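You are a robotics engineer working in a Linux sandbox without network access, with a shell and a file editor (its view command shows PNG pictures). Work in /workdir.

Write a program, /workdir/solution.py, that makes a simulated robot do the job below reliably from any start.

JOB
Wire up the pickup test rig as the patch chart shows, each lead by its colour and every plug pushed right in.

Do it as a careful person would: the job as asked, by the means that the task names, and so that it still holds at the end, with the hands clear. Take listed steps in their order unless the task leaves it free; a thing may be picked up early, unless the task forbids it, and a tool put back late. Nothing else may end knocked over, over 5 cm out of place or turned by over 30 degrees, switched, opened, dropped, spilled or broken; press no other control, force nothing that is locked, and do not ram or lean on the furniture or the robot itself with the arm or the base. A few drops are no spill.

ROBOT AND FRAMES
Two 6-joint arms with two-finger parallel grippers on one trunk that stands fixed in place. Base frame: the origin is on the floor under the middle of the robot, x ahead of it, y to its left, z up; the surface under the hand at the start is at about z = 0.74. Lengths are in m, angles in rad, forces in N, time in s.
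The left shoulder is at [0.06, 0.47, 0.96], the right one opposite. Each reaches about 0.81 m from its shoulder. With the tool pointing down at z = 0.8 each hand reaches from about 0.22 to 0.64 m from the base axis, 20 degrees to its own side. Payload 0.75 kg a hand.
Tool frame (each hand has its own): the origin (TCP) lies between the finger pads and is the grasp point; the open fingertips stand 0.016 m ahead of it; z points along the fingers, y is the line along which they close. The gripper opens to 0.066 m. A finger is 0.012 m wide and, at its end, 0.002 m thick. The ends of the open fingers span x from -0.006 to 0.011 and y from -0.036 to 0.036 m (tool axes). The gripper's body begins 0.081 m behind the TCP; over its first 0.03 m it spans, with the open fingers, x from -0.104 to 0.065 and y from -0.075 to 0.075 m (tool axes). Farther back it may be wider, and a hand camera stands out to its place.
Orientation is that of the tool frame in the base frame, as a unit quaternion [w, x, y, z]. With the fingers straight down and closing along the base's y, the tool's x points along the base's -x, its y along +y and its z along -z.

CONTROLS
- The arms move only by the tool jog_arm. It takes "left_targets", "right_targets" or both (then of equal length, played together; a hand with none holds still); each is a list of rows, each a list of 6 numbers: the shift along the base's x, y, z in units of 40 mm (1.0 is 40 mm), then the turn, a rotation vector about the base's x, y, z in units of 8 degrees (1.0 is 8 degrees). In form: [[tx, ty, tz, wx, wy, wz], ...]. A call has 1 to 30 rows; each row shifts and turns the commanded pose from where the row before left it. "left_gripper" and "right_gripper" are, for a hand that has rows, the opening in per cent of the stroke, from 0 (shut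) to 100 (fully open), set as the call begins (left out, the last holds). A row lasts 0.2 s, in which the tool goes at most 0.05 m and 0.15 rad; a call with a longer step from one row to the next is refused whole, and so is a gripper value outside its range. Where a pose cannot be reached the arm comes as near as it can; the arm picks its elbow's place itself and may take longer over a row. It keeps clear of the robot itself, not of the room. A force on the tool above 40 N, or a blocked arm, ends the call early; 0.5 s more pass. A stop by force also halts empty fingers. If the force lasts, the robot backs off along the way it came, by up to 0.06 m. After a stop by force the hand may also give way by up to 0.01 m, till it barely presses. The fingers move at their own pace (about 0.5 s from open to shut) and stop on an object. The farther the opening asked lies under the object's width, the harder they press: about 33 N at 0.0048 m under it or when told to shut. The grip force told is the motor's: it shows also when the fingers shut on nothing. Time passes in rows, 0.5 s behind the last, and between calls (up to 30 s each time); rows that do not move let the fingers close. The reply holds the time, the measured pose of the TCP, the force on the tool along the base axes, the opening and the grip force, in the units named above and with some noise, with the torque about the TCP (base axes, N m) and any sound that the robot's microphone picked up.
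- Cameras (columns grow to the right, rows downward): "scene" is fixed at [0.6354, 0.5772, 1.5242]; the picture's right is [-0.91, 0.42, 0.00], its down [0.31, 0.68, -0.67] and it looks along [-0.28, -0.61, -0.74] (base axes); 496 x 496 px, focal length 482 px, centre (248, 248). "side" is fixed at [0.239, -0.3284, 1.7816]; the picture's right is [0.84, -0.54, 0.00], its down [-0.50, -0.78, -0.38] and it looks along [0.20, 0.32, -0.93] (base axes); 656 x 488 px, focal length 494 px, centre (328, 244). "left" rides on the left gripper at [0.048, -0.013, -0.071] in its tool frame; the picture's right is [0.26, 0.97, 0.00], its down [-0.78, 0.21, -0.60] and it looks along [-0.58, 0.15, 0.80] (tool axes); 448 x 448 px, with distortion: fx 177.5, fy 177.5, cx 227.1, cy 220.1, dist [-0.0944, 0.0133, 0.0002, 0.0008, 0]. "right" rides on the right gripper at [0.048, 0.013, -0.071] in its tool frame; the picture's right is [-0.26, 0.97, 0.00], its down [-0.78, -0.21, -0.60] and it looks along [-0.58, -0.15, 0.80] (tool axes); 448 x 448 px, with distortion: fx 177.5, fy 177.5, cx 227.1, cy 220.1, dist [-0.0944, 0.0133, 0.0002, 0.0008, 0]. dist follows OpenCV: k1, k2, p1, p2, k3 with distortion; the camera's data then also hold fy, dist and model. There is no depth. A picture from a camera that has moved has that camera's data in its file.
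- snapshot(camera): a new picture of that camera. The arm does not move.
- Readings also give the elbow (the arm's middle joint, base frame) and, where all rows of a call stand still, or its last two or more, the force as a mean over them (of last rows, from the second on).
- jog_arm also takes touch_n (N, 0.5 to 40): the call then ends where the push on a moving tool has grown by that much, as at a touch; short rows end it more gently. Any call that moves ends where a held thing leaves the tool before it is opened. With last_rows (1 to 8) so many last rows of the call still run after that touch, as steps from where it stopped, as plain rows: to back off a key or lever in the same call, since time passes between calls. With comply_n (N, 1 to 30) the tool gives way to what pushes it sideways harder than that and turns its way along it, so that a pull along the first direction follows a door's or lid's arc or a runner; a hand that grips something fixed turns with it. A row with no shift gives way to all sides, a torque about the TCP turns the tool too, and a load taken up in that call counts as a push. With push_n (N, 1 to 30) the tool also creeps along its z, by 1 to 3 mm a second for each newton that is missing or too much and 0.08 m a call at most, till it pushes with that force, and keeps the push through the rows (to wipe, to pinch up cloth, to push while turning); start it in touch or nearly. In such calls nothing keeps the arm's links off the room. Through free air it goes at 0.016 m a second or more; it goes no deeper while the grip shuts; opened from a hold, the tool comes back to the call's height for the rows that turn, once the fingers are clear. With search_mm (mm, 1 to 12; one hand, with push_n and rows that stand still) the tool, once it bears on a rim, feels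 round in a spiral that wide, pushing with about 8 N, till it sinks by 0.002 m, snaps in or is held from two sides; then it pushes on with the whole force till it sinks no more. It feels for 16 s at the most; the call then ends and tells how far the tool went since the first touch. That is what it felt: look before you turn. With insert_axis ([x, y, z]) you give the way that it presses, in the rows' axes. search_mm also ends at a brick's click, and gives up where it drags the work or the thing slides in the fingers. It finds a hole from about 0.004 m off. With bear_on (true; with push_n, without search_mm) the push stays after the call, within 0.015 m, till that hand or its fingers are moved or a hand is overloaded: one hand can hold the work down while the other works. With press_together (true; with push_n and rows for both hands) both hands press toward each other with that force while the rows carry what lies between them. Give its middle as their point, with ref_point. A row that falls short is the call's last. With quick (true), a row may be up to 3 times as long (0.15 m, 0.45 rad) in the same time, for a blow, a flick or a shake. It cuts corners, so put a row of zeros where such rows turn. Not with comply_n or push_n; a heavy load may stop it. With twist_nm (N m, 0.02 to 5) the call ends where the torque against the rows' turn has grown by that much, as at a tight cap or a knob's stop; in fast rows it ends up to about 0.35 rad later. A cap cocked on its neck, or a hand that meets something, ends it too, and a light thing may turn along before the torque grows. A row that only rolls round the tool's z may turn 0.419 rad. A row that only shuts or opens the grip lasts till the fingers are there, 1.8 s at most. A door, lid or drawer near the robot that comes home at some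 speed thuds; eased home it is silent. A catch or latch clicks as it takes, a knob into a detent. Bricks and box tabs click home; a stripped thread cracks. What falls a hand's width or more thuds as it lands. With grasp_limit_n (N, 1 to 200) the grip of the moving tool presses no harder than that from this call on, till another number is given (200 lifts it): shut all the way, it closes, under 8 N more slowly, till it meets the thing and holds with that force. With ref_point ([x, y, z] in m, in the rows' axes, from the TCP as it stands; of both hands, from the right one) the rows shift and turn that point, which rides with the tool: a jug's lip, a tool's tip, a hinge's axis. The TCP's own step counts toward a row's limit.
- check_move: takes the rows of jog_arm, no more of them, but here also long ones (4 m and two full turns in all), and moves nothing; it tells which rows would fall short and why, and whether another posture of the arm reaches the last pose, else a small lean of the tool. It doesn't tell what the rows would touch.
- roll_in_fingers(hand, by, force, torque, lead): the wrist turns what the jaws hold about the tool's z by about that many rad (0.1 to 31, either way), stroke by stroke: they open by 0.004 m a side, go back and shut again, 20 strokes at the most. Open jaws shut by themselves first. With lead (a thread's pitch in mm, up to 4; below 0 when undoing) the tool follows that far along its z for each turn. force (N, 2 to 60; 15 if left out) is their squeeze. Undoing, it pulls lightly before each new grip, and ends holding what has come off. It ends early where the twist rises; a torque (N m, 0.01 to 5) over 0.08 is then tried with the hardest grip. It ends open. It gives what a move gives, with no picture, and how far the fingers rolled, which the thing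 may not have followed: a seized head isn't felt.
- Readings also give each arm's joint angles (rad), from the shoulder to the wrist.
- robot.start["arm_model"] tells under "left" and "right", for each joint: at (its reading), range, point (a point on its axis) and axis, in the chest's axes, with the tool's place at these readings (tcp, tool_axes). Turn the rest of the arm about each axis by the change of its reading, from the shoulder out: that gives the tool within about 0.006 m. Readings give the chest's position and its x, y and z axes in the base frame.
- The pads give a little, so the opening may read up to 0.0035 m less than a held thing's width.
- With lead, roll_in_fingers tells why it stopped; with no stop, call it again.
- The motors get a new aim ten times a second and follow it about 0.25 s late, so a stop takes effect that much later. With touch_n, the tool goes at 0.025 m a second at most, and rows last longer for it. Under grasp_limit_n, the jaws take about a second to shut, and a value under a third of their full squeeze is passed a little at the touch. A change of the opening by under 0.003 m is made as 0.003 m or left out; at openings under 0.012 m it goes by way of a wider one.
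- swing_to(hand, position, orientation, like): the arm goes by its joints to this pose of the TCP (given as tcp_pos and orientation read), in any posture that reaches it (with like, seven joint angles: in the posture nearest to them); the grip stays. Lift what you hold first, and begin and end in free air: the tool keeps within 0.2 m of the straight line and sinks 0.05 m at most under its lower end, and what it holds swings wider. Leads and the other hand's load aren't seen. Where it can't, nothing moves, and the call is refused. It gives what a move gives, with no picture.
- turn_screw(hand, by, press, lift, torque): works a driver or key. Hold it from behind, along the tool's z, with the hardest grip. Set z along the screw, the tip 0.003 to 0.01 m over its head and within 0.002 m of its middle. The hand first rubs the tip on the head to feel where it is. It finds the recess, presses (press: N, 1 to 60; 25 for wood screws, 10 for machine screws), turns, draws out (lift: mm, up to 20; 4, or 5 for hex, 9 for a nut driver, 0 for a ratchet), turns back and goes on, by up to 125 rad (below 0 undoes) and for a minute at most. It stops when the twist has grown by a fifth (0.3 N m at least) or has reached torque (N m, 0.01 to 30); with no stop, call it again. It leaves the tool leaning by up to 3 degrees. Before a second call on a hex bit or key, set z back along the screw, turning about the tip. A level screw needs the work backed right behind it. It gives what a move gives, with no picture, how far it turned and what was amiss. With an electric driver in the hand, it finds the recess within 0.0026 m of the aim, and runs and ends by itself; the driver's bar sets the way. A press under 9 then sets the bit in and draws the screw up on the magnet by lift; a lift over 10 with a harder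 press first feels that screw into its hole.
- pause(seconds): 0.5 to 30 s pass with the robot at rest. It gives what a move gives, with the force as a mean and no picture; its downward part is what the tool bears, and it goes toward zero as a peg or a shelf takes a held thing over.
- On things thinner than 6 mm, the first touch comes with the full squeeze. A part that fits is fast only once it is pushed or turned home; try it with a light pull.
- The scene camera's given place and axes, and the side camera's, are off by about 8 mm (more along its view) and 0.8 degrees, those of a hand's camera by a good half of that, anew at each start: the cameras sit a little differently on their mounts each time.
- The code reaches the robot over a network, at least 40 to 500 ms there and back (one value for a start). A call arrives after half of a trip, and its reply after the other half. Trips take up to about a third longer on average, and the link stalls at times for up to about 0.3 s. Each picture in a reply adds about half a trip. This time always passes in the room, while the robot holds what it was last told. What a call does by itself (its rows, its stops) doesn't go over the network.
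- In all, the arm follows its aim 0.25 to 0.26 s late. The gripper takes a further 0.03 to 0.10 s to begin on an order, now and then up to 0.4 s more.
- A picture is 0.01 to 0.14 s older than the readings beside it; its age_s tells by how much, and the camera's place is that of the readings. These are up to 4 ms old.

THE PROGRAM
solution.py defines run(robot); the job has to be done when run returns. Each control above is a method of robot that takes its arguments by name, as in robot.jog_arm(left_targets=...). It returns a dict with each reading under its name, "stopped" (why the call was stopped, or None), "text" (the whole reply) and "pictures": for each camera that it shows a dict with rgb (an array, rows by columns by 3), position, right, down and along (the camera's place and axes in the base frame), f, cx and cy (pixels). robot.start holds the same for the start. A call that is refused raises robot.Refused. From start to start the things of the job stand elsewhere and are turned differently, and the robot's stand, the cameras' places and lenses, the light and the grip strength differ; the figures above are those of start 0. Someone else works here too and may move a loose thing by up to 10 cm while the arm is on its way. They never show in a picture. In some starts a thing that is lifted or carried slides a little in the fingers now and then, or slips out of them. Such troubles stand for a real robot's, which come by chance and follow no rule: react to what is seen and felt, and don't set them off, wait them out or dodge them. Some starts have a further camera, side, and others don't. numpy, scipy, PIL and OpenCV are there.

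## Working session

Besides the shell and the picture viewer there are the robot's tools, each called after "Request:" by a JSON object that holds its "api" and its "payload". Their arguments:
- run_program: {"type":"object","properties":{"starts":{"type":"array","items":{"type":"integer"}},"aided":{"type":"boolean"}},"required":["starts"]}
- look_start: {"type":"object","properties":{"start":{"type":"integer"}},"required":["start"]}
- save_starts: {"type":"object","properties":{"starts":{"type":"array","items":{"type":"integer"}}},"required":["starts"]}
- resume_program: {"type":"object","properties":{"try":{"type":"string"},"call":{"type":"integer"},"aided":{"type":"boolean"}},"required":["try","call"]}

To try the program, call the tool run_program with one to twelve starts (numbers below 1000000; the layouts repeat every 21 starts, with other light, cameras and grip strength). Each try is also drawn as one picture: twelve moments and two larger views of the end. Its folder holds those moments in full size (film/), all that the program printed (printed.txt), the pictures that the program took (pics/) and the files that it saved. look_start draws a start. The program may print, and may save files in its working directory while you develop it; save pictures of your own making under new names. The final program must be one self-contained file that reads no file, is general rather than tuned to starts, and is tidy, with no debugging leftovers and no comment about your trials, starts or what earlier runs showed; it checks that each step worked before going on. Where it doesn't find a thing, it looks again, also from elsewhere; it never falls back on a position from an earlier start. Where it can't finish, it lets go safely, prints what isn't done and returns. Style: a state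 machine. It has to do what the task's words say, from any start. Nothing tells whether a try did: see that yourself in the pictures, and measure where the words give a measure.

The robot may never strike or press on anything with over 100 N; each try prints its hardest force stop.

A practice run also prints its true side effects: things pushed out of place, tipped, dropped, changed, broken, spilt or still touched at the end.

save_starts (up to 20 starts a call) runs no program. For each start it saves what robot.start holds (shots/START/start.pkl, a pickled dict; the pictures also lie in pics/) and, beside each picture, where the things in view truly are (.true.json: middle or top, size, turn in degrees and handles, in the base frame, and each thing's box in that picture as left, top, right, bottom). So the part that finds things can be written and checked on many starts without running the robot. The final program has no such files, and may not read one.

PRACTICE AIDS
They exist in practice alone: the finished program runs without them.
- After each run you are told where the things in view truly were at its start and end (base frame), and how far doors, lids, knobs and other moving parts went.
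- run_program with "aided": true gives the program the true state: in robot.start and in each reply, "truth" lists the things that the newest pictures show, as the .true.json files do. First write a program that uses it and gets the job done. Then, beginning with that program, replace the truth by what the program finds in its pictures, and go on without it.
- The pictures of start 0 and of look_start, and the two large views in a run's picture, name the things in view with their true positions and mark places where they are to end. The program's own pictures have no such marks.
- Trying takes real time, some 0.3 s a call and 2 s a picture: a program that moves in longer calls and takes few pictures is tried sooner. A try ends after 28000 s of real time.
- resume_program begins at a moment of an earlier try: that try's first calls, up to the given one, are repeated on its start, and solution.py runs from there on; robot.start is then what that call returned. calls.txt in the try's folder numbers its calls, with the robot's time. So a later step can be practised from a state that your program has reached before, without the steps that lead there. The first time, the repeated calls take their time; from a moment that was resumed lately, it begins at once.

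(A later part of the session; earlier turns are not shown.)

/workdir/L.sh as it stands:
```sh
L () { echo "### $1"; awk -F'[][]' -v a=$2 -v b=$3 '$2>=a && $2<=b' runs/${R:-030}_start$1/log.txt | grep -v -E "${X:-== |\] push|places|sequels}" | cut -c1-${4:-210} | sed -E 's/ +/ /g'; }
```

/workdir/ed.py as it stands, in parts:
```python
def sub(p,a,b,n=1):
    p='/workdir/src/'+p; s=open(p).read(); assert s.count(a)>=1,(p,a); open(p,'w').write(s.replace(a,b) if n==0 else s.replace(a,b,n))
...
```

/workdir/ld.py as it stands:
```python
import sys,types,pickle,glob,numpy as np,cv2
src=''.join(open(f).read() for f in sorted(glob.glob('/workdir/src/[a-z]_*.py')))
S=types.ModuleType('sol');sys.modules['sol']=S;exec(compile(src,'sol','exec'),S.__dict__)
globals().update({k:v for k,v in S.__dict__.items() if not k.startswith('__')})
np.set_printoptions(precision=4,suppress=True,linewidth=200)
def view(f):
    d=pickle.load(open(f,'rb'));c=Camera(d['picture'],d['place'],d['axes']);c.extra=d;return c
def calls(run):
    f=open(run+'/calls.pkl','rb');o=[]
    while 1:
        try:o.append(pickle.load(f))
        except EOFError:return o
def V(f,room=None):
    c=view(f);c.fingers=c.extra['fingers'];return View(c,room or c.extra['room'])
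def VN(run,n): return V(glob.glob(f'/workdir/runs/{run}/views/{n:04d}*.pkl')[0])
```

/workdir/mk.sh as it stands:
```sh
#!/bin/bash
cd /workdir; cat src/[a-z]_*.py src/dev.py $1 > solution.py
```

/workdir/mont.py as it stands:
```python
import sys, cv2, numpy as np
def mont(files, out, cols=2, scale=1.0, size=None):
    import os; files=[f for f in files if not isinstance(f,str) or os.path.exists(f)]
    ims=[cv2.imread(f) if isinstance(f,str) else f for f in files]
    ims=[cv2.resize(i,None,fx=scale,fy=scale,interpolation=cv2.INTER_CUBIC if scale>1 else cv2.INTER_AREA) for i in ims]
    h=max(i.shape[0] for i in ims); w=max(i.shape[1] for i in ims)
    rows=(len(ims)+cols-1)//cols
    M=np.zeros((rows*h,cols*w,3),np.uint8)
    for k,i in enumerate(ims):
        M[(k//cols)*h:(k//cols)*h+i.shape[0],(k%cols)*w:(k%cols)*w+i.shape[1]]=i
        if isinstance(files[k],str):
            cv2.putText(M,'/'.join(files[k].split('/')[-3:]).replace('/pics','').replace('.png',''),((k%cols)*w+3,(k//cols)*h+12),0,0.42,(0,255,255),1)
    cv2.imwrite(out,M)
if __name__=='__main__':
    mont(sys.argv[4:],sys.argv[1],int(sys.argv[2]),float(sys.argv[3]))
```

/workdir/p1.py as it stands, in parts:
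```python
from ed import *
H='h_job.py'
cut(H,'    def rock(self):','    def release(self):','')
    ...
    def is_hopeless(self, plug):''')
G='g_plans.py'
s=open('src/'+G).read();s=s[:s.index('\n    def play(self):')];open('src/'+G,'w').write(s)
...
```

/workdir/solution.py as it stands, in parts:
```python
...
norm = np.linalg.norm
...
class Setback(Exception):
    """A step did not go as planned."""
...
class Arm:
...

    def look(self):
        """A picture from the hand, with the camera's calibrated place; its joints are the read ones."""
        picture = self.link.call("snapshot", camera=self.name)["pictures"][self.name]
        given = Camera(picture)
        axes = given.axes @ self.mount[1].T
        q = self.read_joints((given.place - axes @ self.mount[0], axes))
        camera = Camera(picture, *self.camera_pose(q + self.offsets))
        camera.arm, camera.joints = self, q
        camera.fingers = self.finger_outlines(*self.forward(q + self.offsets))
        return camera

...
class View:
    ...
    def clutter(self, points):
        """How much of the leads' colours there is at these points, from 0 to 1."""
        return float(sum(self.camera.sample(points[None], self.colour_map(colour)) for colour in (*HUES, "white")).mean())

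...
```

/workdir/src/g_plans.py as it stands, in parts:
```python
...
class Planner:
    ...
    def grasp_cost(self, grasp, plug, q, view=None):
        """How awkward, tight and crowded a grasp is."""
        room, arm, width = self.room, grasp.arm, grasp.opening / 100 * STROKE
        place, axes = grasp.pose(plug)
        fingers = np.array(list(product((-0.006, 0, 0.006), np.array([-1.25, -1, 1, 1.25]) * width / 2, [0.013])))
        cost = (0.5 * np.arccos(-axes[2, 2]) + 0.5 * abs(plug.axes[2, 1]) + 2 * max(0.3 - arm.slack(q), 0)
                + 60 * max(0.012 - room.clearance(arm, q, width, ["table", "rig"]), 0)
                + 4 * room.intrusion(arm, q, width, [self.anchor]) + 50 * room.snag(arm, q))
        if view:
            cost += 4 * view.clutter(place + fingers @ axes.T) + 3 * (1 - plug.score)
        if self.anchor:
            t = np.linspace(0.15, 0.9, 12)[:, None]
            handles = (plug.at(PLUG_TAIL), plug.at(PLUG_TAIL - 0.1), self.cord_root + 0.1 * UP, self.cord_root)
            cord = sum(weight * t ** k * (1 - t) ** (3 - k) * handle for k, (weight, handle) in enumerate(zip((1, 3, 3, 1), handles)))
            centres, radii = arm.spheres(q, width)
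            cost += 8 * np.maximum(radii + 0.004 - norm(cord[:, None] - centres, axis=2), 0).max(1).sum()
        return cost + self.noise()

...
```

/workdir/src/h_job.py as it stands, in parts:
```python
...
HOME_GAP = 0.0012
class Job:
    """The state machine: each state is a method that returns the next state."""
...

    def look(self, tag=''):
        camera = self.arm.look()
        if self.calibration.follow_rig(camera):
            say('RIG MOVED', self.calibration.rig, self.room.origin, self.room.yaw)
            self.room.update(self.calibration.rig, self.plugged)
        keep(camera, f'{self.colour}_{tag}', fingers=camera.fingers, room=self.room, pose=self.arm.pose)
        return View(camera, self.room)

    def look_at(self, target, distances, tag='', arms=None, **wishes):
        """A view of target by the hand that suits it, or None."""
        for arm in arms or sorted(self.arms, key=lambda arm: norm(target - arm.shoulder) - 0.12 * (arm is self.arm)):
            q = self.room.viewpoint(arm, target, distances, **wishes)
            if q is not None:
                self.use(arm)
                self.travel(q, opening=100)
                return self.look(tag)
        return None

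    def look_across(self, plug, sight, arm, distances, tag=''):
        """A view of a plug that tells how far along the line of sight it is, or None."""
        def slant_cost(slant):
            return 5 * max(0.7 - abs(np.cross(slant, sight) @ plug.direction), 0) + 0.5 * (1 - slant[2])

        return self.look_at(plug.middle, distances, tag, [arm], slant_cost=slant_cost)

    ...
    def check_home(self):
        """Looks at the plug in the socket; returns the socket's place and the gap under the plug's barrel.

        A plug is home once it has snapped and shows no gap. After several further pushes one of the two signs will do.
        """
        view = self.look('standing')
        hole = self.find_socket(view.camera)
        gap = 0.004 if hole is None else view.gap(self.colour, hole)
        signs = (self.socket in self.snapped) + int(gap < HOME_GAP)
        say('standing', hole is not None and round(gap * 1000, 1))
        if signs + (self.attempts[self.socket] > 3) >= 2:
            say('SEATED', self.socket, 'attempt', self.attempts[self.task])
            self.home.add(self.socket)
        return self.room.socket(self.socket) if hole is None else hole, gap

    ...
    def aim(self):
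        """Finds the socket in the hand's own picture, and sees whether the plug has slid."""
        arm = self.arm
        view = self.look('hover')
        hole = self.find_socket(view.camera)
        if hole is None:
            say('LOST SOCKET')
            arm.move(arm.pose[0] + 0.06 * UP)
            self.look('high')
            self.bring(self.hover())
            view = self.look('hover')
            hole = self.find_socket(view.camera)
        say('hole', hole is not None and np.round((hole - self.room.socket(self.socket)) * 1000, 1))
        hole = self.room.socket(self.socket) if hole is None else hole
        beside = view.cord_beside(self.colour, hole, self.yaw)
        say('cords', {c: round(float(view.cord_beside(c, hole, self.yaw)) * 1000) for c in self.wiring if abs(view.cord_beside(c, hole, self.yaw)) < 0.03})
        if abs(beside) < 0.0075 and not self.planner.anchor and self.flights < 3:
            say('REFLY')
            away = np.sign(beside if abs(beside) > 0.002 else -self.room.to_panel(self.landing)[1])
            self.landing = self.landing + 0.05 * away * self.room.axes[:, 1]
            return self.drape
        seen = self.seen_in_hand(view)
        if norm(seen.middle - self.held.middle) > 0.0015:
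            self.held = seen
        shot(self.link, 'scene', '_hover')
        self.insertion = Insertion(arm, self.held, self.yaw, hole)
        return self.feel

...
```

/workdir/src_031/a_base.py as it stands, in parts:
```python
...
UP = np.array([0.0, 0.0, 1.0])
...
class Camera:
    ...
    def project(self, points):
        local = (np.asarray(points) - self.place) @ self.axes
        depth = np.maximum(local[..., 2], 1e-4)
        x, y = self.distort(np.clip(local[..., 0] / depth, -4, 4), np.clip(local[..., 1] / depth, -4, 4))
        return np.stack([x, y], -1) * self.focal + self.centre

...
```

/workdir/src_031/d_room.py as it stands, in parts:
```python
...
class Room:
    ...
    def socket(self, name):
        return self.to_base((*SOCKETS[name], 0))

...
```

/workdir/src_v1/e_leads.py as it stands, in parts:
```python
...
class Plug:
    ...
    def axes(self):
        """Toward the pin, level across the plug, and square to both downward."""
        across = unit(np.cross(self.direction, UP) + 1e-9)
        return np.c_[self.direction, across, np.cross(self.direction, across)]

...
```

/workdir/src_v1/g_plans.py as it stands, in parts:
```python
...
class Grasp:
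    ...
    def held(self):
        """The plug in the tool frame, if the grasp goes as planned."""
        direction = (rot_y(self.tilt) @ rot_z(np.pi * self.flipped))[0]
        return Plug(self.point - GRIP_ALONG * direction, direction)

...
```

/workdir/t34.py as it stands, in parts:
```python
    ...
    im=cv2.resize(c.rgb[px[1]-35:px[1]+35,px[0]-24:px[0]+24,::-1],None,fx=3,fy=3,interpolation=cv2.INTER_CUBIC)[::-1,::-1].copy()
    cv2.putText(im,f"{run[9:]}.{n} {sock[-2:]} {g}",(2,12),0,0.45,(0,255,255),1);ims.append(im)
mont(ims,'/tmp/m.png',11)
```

View /tmp/m.png

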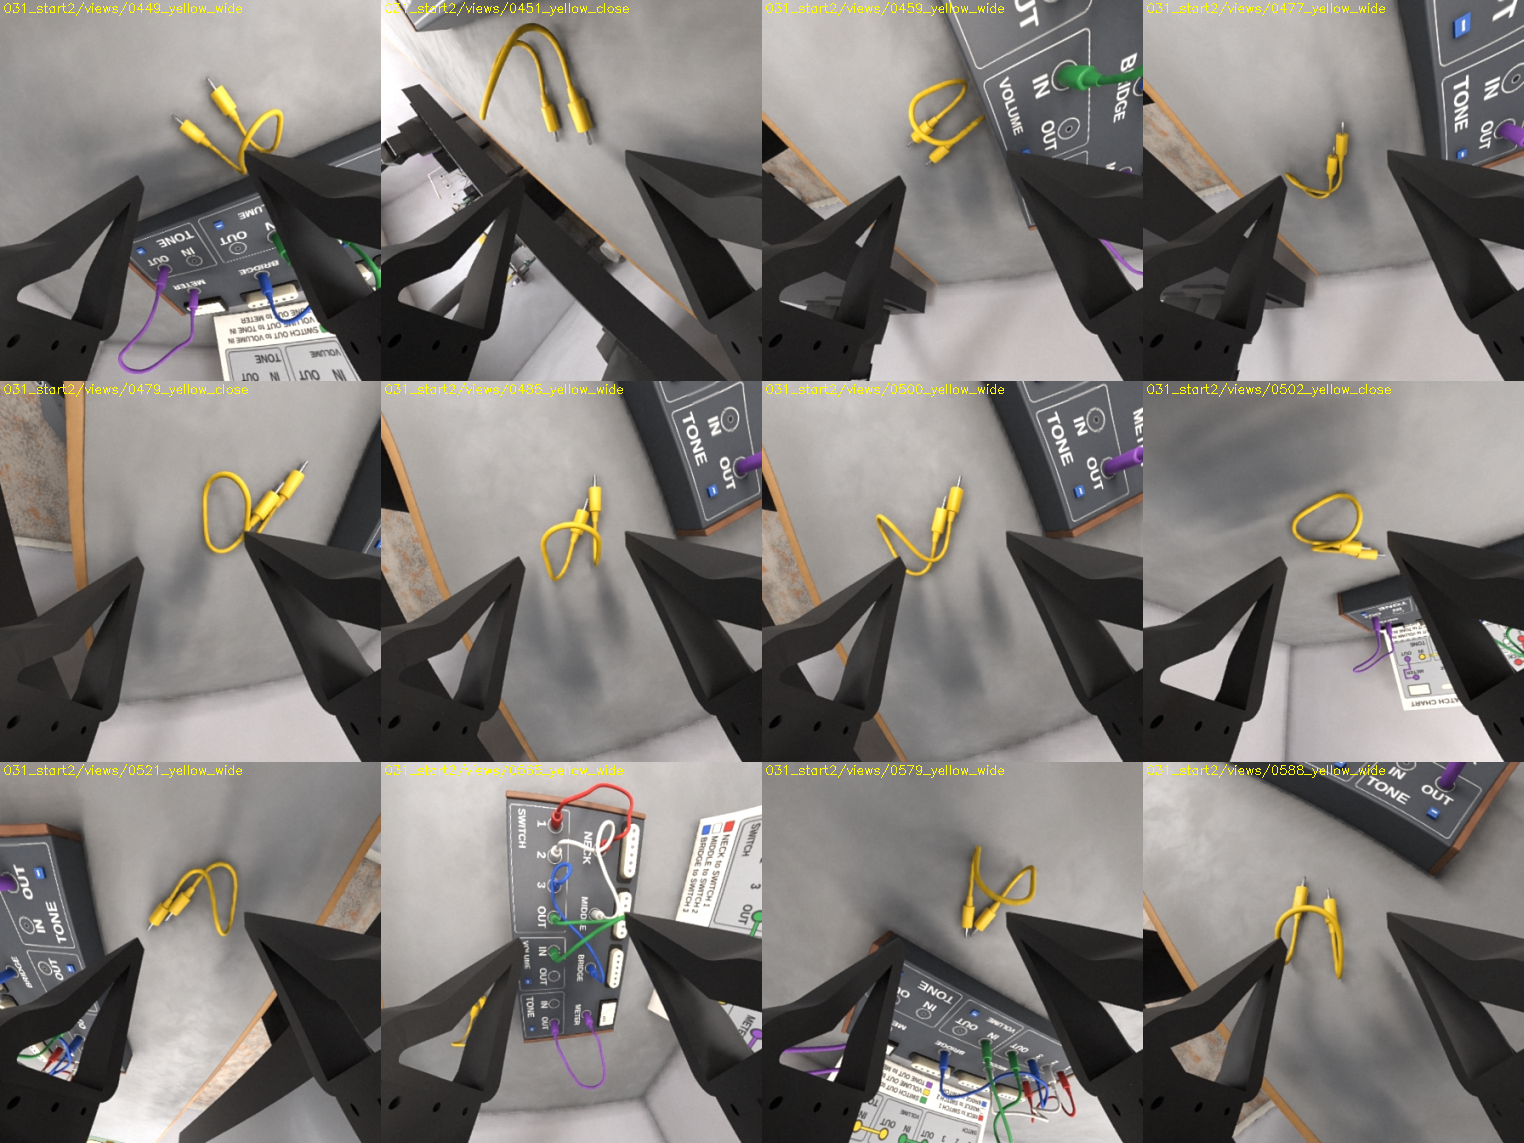

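```bash
cd /workdir; . L.sh; R=031 L 20 466 570 200 | grep -v -E "peck|cords|hole"; v=runs/031_start20/views; python3 mont.py /tmp/m.png 4 0.85 $(ls $v/*.png | awk -F/ '{n=substr($4,1,4)+0; if(n>=466&&n<=570 && $4 !~ /scene/)print}' | head -12)
```

```text
### 20
[466] standing 0
[466] SEATED VOLUME IN attempt 4
[469] guesses ['<[-109.6 84.7 -36. ] yaw 91 dip 0.0 s 0.89>']
[471] plugs ['<[-111.2 83.9 -31.1] yaw 84 dip 17.5 s 0.86>', '<[-111.7 83.2 -30. ] yaw 88 dip 14.5 s 0.85>'] ['<[-111.2 83.8 -31.7] yaw 82 dip 19.6 s 0.86>', '<[-111.4 82.9 -31.1] yaw 83 d
[471] plan 31 2.04 <[-111.2 83.8 -31.7] yaw 82 dip 19.6 s 0.86> right tilt 42 z [ 0.6392 0.2879 -0.7131] rest None
[476] measure <[-111.1 83.5 -30.8] yaw 81 dip 22.4 s 0.83> <[-111. 83.4 -31. ] yaw 82 dip 20.0 s 0.83> shift [-0.6 0.6 -0.2] base [np.float64(0.67)]
[481] width 0.0 18.9 passes 2 miss [-0.2 -1. 1.5]
[481] SETBACK green the fingers missed the plug
[485] guesses ['<[-119.8 100.2 -36. ] yaw 100 dip 0.0 s 0.90>']
[487] plugs ['<[-120. 100.2 -35.4] yaw 101 dip -2.4 s 0.89>', '<[-120.3 95.5 -32.6] yaw 100 dip 10.1 s 0.75>'] ['<[-120.4 100.1 -34.1] yaw 100 dip 1.9 s 0.89>', '<[-119.7 95.5 -33.5] yaw 99
[487] plan 42 4.17 <[-120.4 100.1 -34.1] yaw 100 dip 1.9 s 0.89> left tilt -15 z [ 0.2565 -0.2853 -0.9235] rest <[-149.7 115.7 -20.3] yaw 76 dip 40.1 s 0.00>
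[493] measure <[-117.9 101.1 -27.9] yaw 95 dip -1.2 s 0.45> <[-118.1 101.1 -27.6] yaw 99 dip 2.4 s 0.45> shift [ 0.3 4.1 -5.6] base [np.float64(0.53)]
[493] SETBACK green the plug is not where it was
[497] guesses ['<[-115.7 128.6 -36. ] yaw 93 dip -0.0 s 0.85>', '<[41.5 13.4 6. ] yaw -52 dip -0.0 s 0.68>', '<[33.1 23.3 6. ] yaw -49 dip 0.0 s 0.66>']
[499] plugs ['<[-116.2 128.9 -34. ] yaw 93 dip -0.6 s 0.87>'] ['<[-116.3 128.9 -34. ] yaw 90 dip 5.2 s 0.87>']
[499] plan 4 5.9 <[-116.3 128.9 -34. ] yaw 90 dip 5.2 s 0.87> right tilt 45 z [ 0.5048 0.5371 -0.6758] rest <[-155.4 -20.9 -31.8] yaw 125 dip 11.5 s 0.00>
[504] measure <[-116.4 127.2 -34.9] yaw 90 dip 8.9 s 0.86> <[-116.7 127.2 -35.2] yaw 90 dip 7.8 s 0.86> shift [-1.7 -0.8 1.1] base [np.float64(0.46)]
[510] width 0.0032 26.6 passes 3 miss [-2.2 -1.1 5.7]
[510] SETBACK green the fingers missed the plug
[515] guesses ['<[-113.8 139.1 -36. ] yaw 75 dip 0.0 s 0.86>']
[518] plugs ['<[-114.1 138.9 -34.8] yaw 72 dip 9.7 s 0.86>'] ['<[-114.5 139.1 -34.6] yaw 72 dip 1.5 s 0.86>']
[518] plan 7 2.45 <[-114.5 139.1 -34.6] yaw 72 dip 1.5 s 0.86> left tilt 32 z [ 0.422 0.358 -0.833] rest None
[520] measure <[-112.9 143.5 -35.9] yaw 74 dip 11.6 s 0.74> <[-113.5 143.7 -35.6] yaw 73 dip 4.5 s 0.74> shift [ 4.7 -0.6 0.8] base [np.float64(0.61)]
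[528] width 0.0021 26.9 passes 5 miss [ 4.3 -1. 6. ]
[528] SETBACK green the fingers missed the plug
[532] guesses ['<[ 45.2 -92.1 6. ] yaw -42 dip -0.0 s 0.80>', '<[-31.5 68.4 6. ] yaw -42 dip -0.0 s 0.61>']
[534] plugs [] []
[536] plugs [] []
[538] guesses ['<[5.3 2. 6. ] yaw -66 dip 0.0 s 0.59>']
[540] plugs [] []
[542] guesses []
[544] guesses []
[546] guesses []
[550] guesses []
[552] guesses []
[552] SETBACK green did not find the plug
[556] guesses ['<[ 153.4 -279.7 -36. ] yaw 115 dip 0.0 s 0.95>', '<[ 181.6 -281.6 -36. ] yaw 79 dip -0.0 s 0.93>', '<[ 175.3 -321.5 -36. ] yaw -96 dip 0.0 s 0.53>']
[556] plan 10 1.45 <[ 181.6 -281.6 -36. ] yaw 79 dip -0.0 s 0.93> right tilt 42 z [ 0.2247 0.6303 -0.7431] rest None
[560] measure <[ 181.1 -281.4 -34.8] yaw 82 dip -6.2 s 0.92> <[ 180.8 -281.4 -34.6] yaw 81 dip -6.4 s 0.92> shift [ 0.1 -0.8 -1.4] base [np.float64(0.71)]
[564] width 0.0109 27.2 passes 1 miss [ 0.4 -0.1 1. ]
[565] inhand 0.85 [1.1 0.8 0. ] 0.0109
[566] way 0.0 yaw 0 [ 0.76 0.55 1.81 -1.32 0.65 1.97]
[566] landing [-160. -60. -42.]
```

View /tmp/m.png

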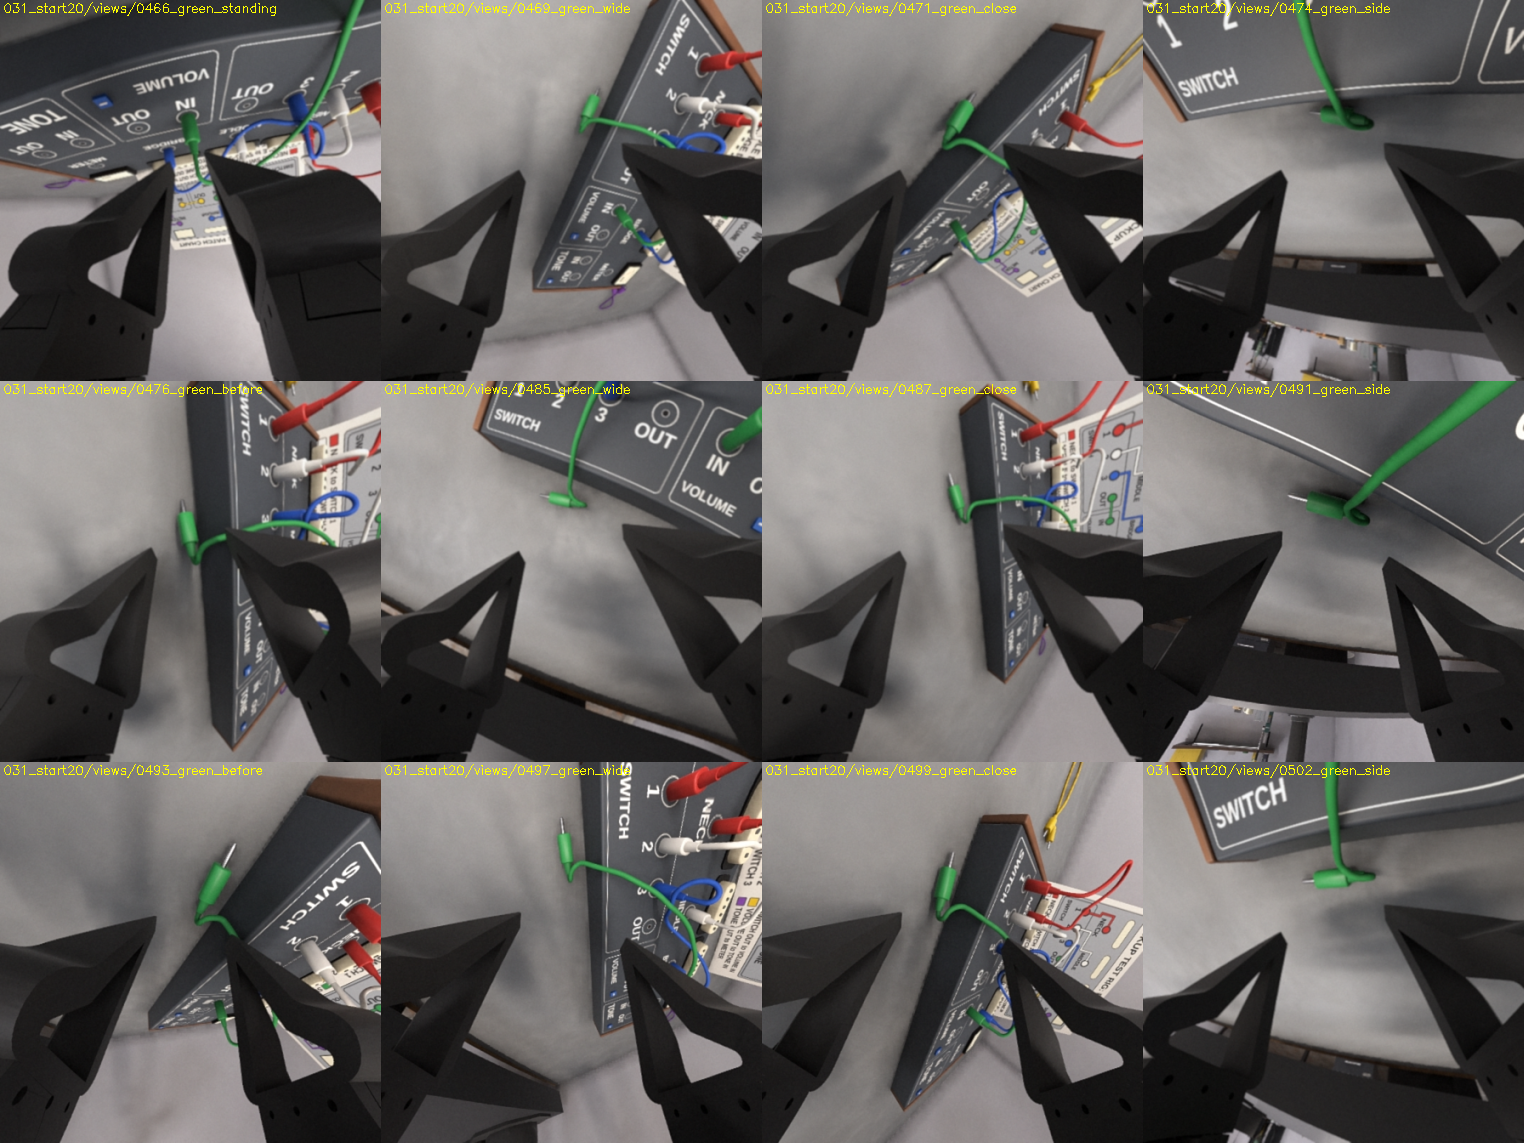

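```bash
cd /workdir; . L.sh; export X='places|sequels|== |peck|cords|hole|guesses|plugs'; R=030 L 9 236 266 150 | cut -c1-120;  R=030 L 3 150 198 150 | grep -v "\] push" | cut -c1-120; python3 sm.py 030 3 9
```

```text
### 9
[238] push 4 0 0.2 0 at [ 0.2 -1.3 -3.5] rot [-0.2 -0.1 0.3] [-10. 6. 7.] False 
[239] push 5 1 0.1 0 at [-0.3 -1.4 -7.2] rot [-0.2 -0.1 -0. ] [-4. 4. 6.] False 
[240] push 9 1 0.3 0 at [-0.3 -1.2 -8.4] rot [-0.5 -0.1 0.3] [-4. 4. 13.] False 
[241] push 17 1 0.6 0 at [-1.1 -1. -9.6] rot [-0.6 0.4 0.4] [-1. 2. 17.] False 
[242] push 19 3 1.2 2 at [ -1.5 -0.8 -10. ] rot [-0.8 0.4 0.5] [ 1. 0. 19.] False 
[243] push 20 3 2.0 3 at [ -1.6 -0.8 -10.5] rot [-0.6 0.2 0.5] [-3. 0. 20.] False 
[244] push 22 3 2.8 4 at [ -2.9 -0.9 -14.3] rot [-0.5 0.5 0.8] [-2. -2. 20.] False 
[245] push 24 3 4.8 4 at [ -3.1 -1. -18.3] rot [-0. 0.4 0.7] [-8. -2. 22.] True 
[246] SNAP SWITCH 2 attempt 2
[249] standing 3.5
[252] standing 3.8
[255] REGRIP right 75 0.0101
[256] push 9 1 0.5 0 at [ 0.9 -1. -10.1] rot [-0.5 0.2 0.1] [-6. 5. 12.] False 
[257] push 17 1 1.1 0 at [ -0.6 -0.8 -10.5] rot [-1.1 0.6 0.7] [-3. 3. 19.] False 
[258] push 19 3 2.6 2 at [ -1.1 -0.7 -10.6] rot [-0.9 0.3 0.9] [-4. 1. 20.] False 
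[259] push 20 3 3.9 3 at [ -0.7 -0.8 -11.1] rot [-0.6 0.4 0.6] [-10. 0. 21.] False 
[260] push 22 3 4.1 4 at [ -1.6 -0.6 -11.6] rot [-0.6 0.3 1. ] [-7. -2. 24.] False 
[261] push 24 3 4.8 4 at [ -1.7 -0.6 -12.1] rot [-0.6 0.1 1.1] [-6. -2. 23.] False 
[262] STUCK SWITCH 2 attempt 2
[265] standing 5.0
### 3
[158] SNAP SWITCH 2 attempt 1
[161] standing 4.2
[164] standing 3.8
[171] REGRIP right 82 0.0106
[178] STUCK SWITCH 2 attempt 1
[181] standing 4.5
[184] standing 4.2
[187] REGRIP right 82 0.011
[194] STUCK SWITCH 2 attempt 2
[197] standing 3.8
## 030_start3 1652.4 65:REFLY sn NECK; x3 sn S1; sn gap4.2 st st x7 st S2; 260!the plug is not in its socket 268!noway 289!missed 310!notthere 329!noway 343!badgrip lay st sn S3; sn BRIDGE; lay st sn METER; sn TOUT; sn SOUT; sn VIN; lay 655!LEFT st sn VOUT; sn TIN; 724!notfound 740!notfound 756!notfound 772!notfound 788!notfound 804!notfound 820!notfound 836!notfound 852!notfound 868!notfound
## 030_start9 1698.2 81!LEFT st sn NECK; sn S1; x11 st 209!the plug is not in its socket sn gap3.5 st st S2; sn MIDDLE; 359!LEFT st st sn S3; 423!LEFT st sn BRIDGE; sn METER; st sn TOUT; 555!LEFT st sn SOUT; x3 sn VIN; lay sn TIN; x3 sn VOUT;
```

```bash
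cd /workdir; ls runs/030_start9 runs/030_start9/film | head -40; cat > t43.py <<'E'
from ld import *
from mont import mont
ims=[]
for run,ns,sock in (('030_start9',(249,252,265,304,324),'SWITCH 2'),('030_start3',(161,164,181,184,197,251),'SWITCH 2')):
  for n in ns:
    v=view(glob.glob(f'/workdir/runs/{run}/views/{n:04d}*.pkl')[0]);room=v.extra['room']
    px=v.project(room.socket(sock)+0.012*UP).round().astype(int)
    im=cv2.copyMakeBorder(v.rgb,60,60,60,60,0)[px[1]+20:px[1]+100,px[0]+25:px[0]+95,::-1]
    im=cv2.resize(im,None,fx=3.5,fy=3.5,interpolation=cv2.INTER_CUBIC)[::-1,::-1].copy()
    cv2.putText(im,f"{run[9:]}.{n}",(2,12),0,0.45,(0,255,255),1);ims.append(im)
mont(ims,'/tmp/m.png',6)
E
python3 t43.py
```

```text
runs/030_start9:
calls.pkl
calls.txt
ck
film
film.png
log.txt
pics
printed.txt
solution.py
views

runs/030_start9/film:
00_0s.png
01_77s.png
02_215s.png
03_371s.png
04_585s.png
05_734s.png
06_913s.png
07_1111s.png
08_1273s.png
09_1393s.png
10_1609s.png
11_1703s.png
```

View /tmp/m.png

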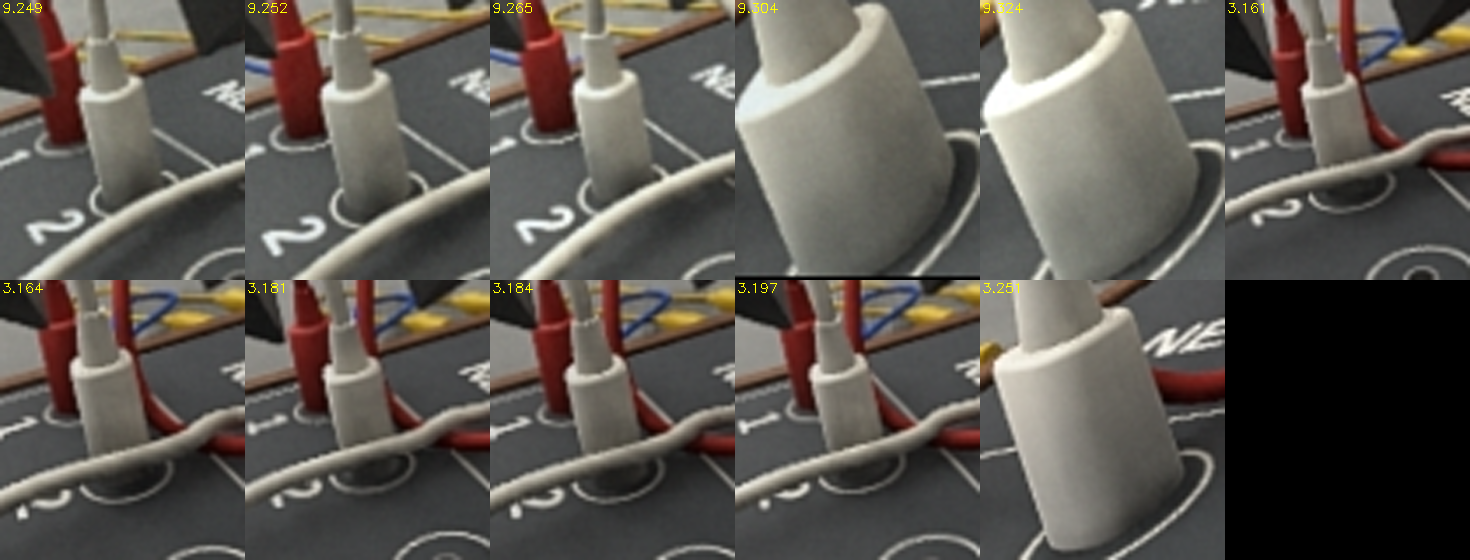

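```bash
cd /workdir; cat > p2.py <<'E'
from ed import *
import re
H='h_job.py';G='g_plans.py'
sub(G,'''            cost += 4 * view.clutter(place + fingers @ axes.T) + 3 * (1 - plug.score)
''','''            cost += 4 * view.clutter(place + fingers @ axes.T) + 3 * (1 - plug.score) + 15 * max(0.8 - plug.score, 0)
''')
sub(H,'''        signs = (self.socket in self.snapped) + int(gap < HOME_GAP)
''','''        snapped = self.socket in self.snapped
''')
sub(H,'''        if signs + (self.attempts[self.socket] > 3) >= 2:
''','''        if (snapped and gap < 2 * HOME_GAP) or (self.attempts[self.socket] > 3 and (snapped or gap < HOME_GAP)):
''')
sub(H,'''        if norm(seen.middle - self.held.middle) > 0.0015:
            self.held = seen
''','''        slide = norm(seen.middle - self.held.middle)
        if slide > 0.0015:
            self.held = seen
        if slide > 0.0055:
            raise Setback("the plug has slid in the fingers")
''')
s=open('src/'+H).read()
s=s.replace("def look(self, tag=''):","def look(self):").replace("f'{self.colour}_{tag}'","f'{self.colour}_{TAG()}'")
s=s.replace("distances, tag='', arms=None","distances, arms=None").replace("self.look(tag)","self.look()").replace("distances, tag=''):","distances):").replace("distances, tag, [arm]","distances, [arm]")
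s=re.sub(r"self\.look\('\w+'\)","self.look()",s)
s=re.sub(r", '(survey|wide|close|side)'\)",")",s)
open('src/'+H,'w').write(s)
open('src/dev.py','a').write('''
def TAG():
    f=_sys._getframe(2);o=[]
    while f.f_code.co_name!='run': o.append(f.f_code.co_name);f=f.f_back
    return 'standing' if 'check_home' in o else o[-1]+('_across' if 'look_across' in o else '')
''')
E
python3 p2.py; grep -n "'" src/[a-h]_*.py | grep -v -E "say\(|\"\"\"|^\S+\s*#" | grep -v "'s " | head -20
cat > final.py <<'E'
"""Builds the final solution.py: the sources without the development lines."""
import glob,re,ast
out=[]
for f in sorted(glob.glob('/workdir/src/[a-z]_*.py')):
    text=''.join(l for l in open(f) if not re.match(r'\s+(say|keep|shot|trace)\(',l))
    out.append(text.strip('\n'))
text='\n\n\n'.join(out)+'\n\n\ndef run(robot):\n    job = Job(robot)\n    job.run(job.start)\n'
ast.parse(text)
open('/workdir/solution.py','w').write(text)
print(len(text.splitlines()),'lines; longest',max(map(len,text.splitlines())))
E
python3 final.py; python3 undef.py solution.py; awk 'length>130{c++}END{print c}' solution.py;  awk 'length>120{c++}END{print c}' solution.py; python3 -m pyflakes solution.py; python3 -m pycodestyle --max-line-length=150 solution.py | head
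```

```text
src/h_job.py:80:        keep(camera, f'{self.colour}_{TAG()}', fingers=camera.fingers, room=self.room, pose=self.arm.pose)
src/h_job.py:541:        shot(self.link, 'scene', '_hover')
src/h_job.py:573:        shot(self.link, 'scene')
2091 lines; longest 146
undefined set()
self attrs set()
unused [] set() set()
14
43
python3.13: No module named pyflakes
python3.13: No module named pycodestyle
```

```bash
cd /workdir; cat > t44.py <<'E'
import re,glob,numpy as np
o=[]
for d in sorted(glob.glob('runs/0[23][0169]_start*')):
    try: L=open(d+'/log.txt').read().splitlines()
    except: continue
    for i,l in enumerate(L):
        m=re.match(r'\[(\d+)\] (.*)',l)
        if not m: continue
        n,x=int(m[1]),m[2]
        if x.startswith('=='): state,col=x.split()[1:3]
        if x.startswith('inhand') and state=='aim':
            v=list(map(float,re.findall(r'-?\d+\.?\d*',x)))
            o.append(v[1]*(v[0]>0.7))
            if v[0]>0.7 and abs(v[1])>3: print(d,n,col,x, next((y[:50] for y in L[i:] if re.search('SNAP|STUCK|SETBACK',y)),''))
print(len(o),np.percentile(np.abs(o),[50,90,99]))
E
python3 t44.py; awk 'length>120{print FILENAME": "FNR": "$0}' src/[a-h]_*.py | grep -v "say(" | cut -c1-190
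```

```text
runs/030_start12 500 green inhand 0.74 [ 3.9 -0.9  0. ] 0.0109 [509] SNAP SWITCH OUT attempt 1
runs/030_start12 641 yellow inhand 0.88 [ 3.8 -0.5 -0. ] 0.0106 [651] STUCK VOLUME OUT attempt 1
runs/030_start7 492 yellow inhand 0.8 [-4.3 -0.5 -0. ] 0.0109 [508] SNAP TONE IN attempt 2
runs/031_start10 800 yellow inhand 0.87 [ 3.3  0.6 -0. ] 0.0103 [815] SETBACK yellow stopped in row 24 (right hand
runs/031_start2 608 yellow inhand 0.74 [-7.8 -0.6 -0. ] 0.011 [623] STUCK VOLUME OUT attempt 12
runs/031_start2 681 yellow inhand 0.84 [-4.5  0.3  0. ] 0.0108 [692] SNAP VOLUME OUT attempt 1
370 [0.4   1.3   3.831]
src/b_panel.py: 141:         change = robust_fit(lambda x: (camera.moved(x).project(points) - pixels).ravel(), change, zero, spread, scales)[0]
src/c_arm.py: 151:         masses = ((0.8, (points[1] + points[2]) / 2), (0.9, (points[2] + points[3]) / 2), (0.7, (points[3] + place) / 2))
src/c_arm.py: 229:         longest = max(max(norm(b[0] - a[0]) / step, norm(rotvec(b[1] @ a[1].T)) / 0.13) for a, b in zip(probes, probes[1:]))
src/c_arm.py: 281:         swivels = [twist * UP + 0.045 * heading(k * np.pi / 6) for twist in (-0.09, -0.05, 0.05, 0.09) for k in range(12)]
src/d_room.py: 92:         """How far the hand's camera or motor, which can hook a cord, is within or under the reach of a plugged lead's loop."""
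src/d_room.py: 113:             path = [q for a, b in zip(stops, stops[1:]) if abs(a - b).max() > 1e-3 for q in arm.blend(a, b, step)] or [goal]
src/e_leads.py: 48:         self.inner_panel = self.panel & (abs(x) < RIG_HALF[0] - 0.003) & (abs(y) < RIG_HALF[1] - 0.012) & ~self.hidden & ~self.fingers
src/e_leads.py: 107:         return float(sum(self.camera.sample(points[None], self.colour_map(colour)) for colour in (*HUES, "white")).mean())
src/e_leads.py: 112:         points = hole + offsets[:, None] * heading(yaw + np.pi / 2) + np.array([0.001, 0.003, 0.005])[:, None, None] * UP
src/e_leads.py: 125:         rim = [hole + PLUG_RADIUS * heading(np.arctan2(toward[1], toward[0]) + turn) for turn in np.linspace(-0.9, 0.9, 11)]
src/e_leads.py: 138:         peaks = np.argwhere((radius == cv2.dilate(radius, np.ones((7, 7), np.uint8))) & (radius > 1.5) & (self.on_table | self.panel))
src/e_leads.py: 165:                 pieces.append(CordPiece(middle, heading(angles[np.argmax([turn[i, j] for turn in turns])]), scores[i, j]))
src/e_leads.py: 177:         v = np.linspace(-0.0225 * sine - 0.004 * abs(cosine), 0.02 * sine + 0.01 * abs(cosine), int(0.046 / step), axis=2)[..., 0]
src/e_leads.py: 255:         return Plug(self.middle + axes @ mean[:3], unit(self.direction + axes[:, 1:] @ mean[3:]), scores.max(), axes[:, 1])
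src/e_leads.py: 263:             return Plug(self.middle + across @ x[:2], unit(self.direction + across @ x[2:4]), self.score, self.axes[:, 1])
src/e_leads.py: 267:             return np.concatenate([unit(np.cross(plug.direction, rays)) @ (eye - plug.middle) - signs * (PLUG_RADIUS + swell)
src/g_plans.py: 84:             cost = (0.3 * abs(turn) + 2 * max(0.6 - seated[4], 0) + 2 * max(1.1 - seated[2], 0) + 60 * max(0.012 - beside, 0)
src/g_plans.py: 102:             cord = sum(weight * t ** k * (1 - t) ** (3 - k) * handle for k, (weight, handle) in enumerate(zip((1, 3, 3, 1), handles)))
src/g_plans.py: 131:             for (x, dip), y, swing in product(((-0.145, 0.7), (-0.17, 0.2)), np.arange(-0.135, 0.14, 0.045), (-0.9, 0, 0.9)):
src/g_plans.py: 136:                 crowding = 30 * max(0.035 - room.hard.distance(cord, ["table", "rig", "trimmer 0", "trimmer 1", self.anchor]).min(), 0)
src/g_plans.py: 147:                 likely = [Plug(each.middle, rot_z(turn) @ each.direction) for each, turn in ((flat, -0.35), (flat, 0.35), (plug, 0))]
src/g_plans.py: 160:         """Cost, grasp, rolled plug or piece of cord, and resting place for each way of moving a lead to a better place."""
src/g_plans.py: 163:         for arm, tilt, flipped, skew in product(self.arms, rad(np.arange(-45, 46, 15)), (False, True), (0, -0.35, 0.35, -0.7, 0.7)):
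src/g_plans.py: 166:             options += [(1.5, *option) for piece in pieces if not skew for option in grasp.options(self.room, piece, [0])]
src/h_job.py: 4: CALIBRATION_POSES = ((-0.07, -0.05, 0.11, 0, 0), (-0.08, 0.03, 0.09, 0, 35), (-0.05, 0, 0.09, 75, 35), (-0.04, -0.1, 0.09, -25, 30),
src/h_job.py: 6: CHART_POSES = ((-0.04, 0, 0.15, 0, 72), (-0.04, -0.08, 0.15, 15, 72), (-0.08, 0.05, 0.18, -10, 68), (-0.04, -0.12, 0.17, -5, 75),
src/h_job.py: 103:         for plug in sorted((lying_plug(view, colour, point) for point in view.blobs(colour)[:5]), key=lambda plug: -plug.score):
src/h_job.py: 122:         """A cord curls to the side on which its other plug lay. That should be toward its other socket or the rig's middle."""
src/h_job.py: 129:         """The round in which a task is due. A plug that stays stuck is tried again after each further plug has gone in."""
src/h_job.py: 161:             return 2 * max(0.8 - abs(swing), 0) + 0.3 * (swing * self.side > 0) + 4 * abs(spot - y) + 15 * max(abs(spot) - 0.1, 0)
src/h_job.py: 190:         return next((name for name in SOCKETS if plug.dip > 1 and norm(plug.middle - self.room.socket(name) - 0.014 * UP) < 0.01), None)
src/h_job.py: 228:             paths = [arm.line(here, arm.pose[0] + length * heading(k * np.pi / 6)) for length in (0.03, 0.06) for k in range(12)]
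src/h_job.py: 316:             q = arm.inverse(place + nearer * unit((arm.shoulder - place) * (1, 1, 0)), leaning(arm.side * rad(yaw), rad(tilt)))
src/h_job.py: 351:         """Works from the back left to the front right, so that no plug bars the way; a lead that keeps failing waits."""
src/h_job.py: 352:         order = sorted(self.wiring, key=lambda colour: -sum(np.dot(SOCKETS[name], (3, 1)) for name in self.wiring[colour]))
src/h_job.py: 384:                 close = self.look_across(guess, unit(wide.camera.place - guess.middle), wide.camera.arm, (0.14, 0.18, 0.22))
src/h_job.py: 394:                     self.plugs = [plug.sharpened(self.views, colour) for plug in plugs if self.socket_of(plug) not in self.plugged]
src/h_job.py: 414:         cost, self.planner, self.grasp, self.plug, self.rest = min(ways, key=lambda way: way[0] + 0.15 * (way[2].arm is not self.arm))
src/h_job.py: 431:             return view.camera.arm is arm and norm(offset) < 0.19 and abs(np.cross(unit(offset), sight) @ plug.direction) > 0.5
src/h_job.py: 443:         if rough.score < self.least_score() - 0.02 or self.socket_of(rough) in self.plugged or not grasp.joints(self.room, self.plug, -0.003):
src/h_job.py: 456:             if width > 0.0125 or self.held.score < 0.4 or abs((self.held.middle - grasp.held.middle) @ self.held.direction) > 0.005:
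src/h_job.py: 583:         ways = [(way[0] + 3 * abs(grasp.tilt - DIRECT_TILTS[0]) + 0.3 * (grasp.arm is not self.arm), way[1], grasp) for way, grasp in ways if way]
src/h_job.py: 589:         self.travel(arm.inverse(self.room.socket(self.socket) + 0.022 * UP - axes @ grasp.point - 0.036 * axes[:, 2], axes), opening=PICK_OPENING)
```

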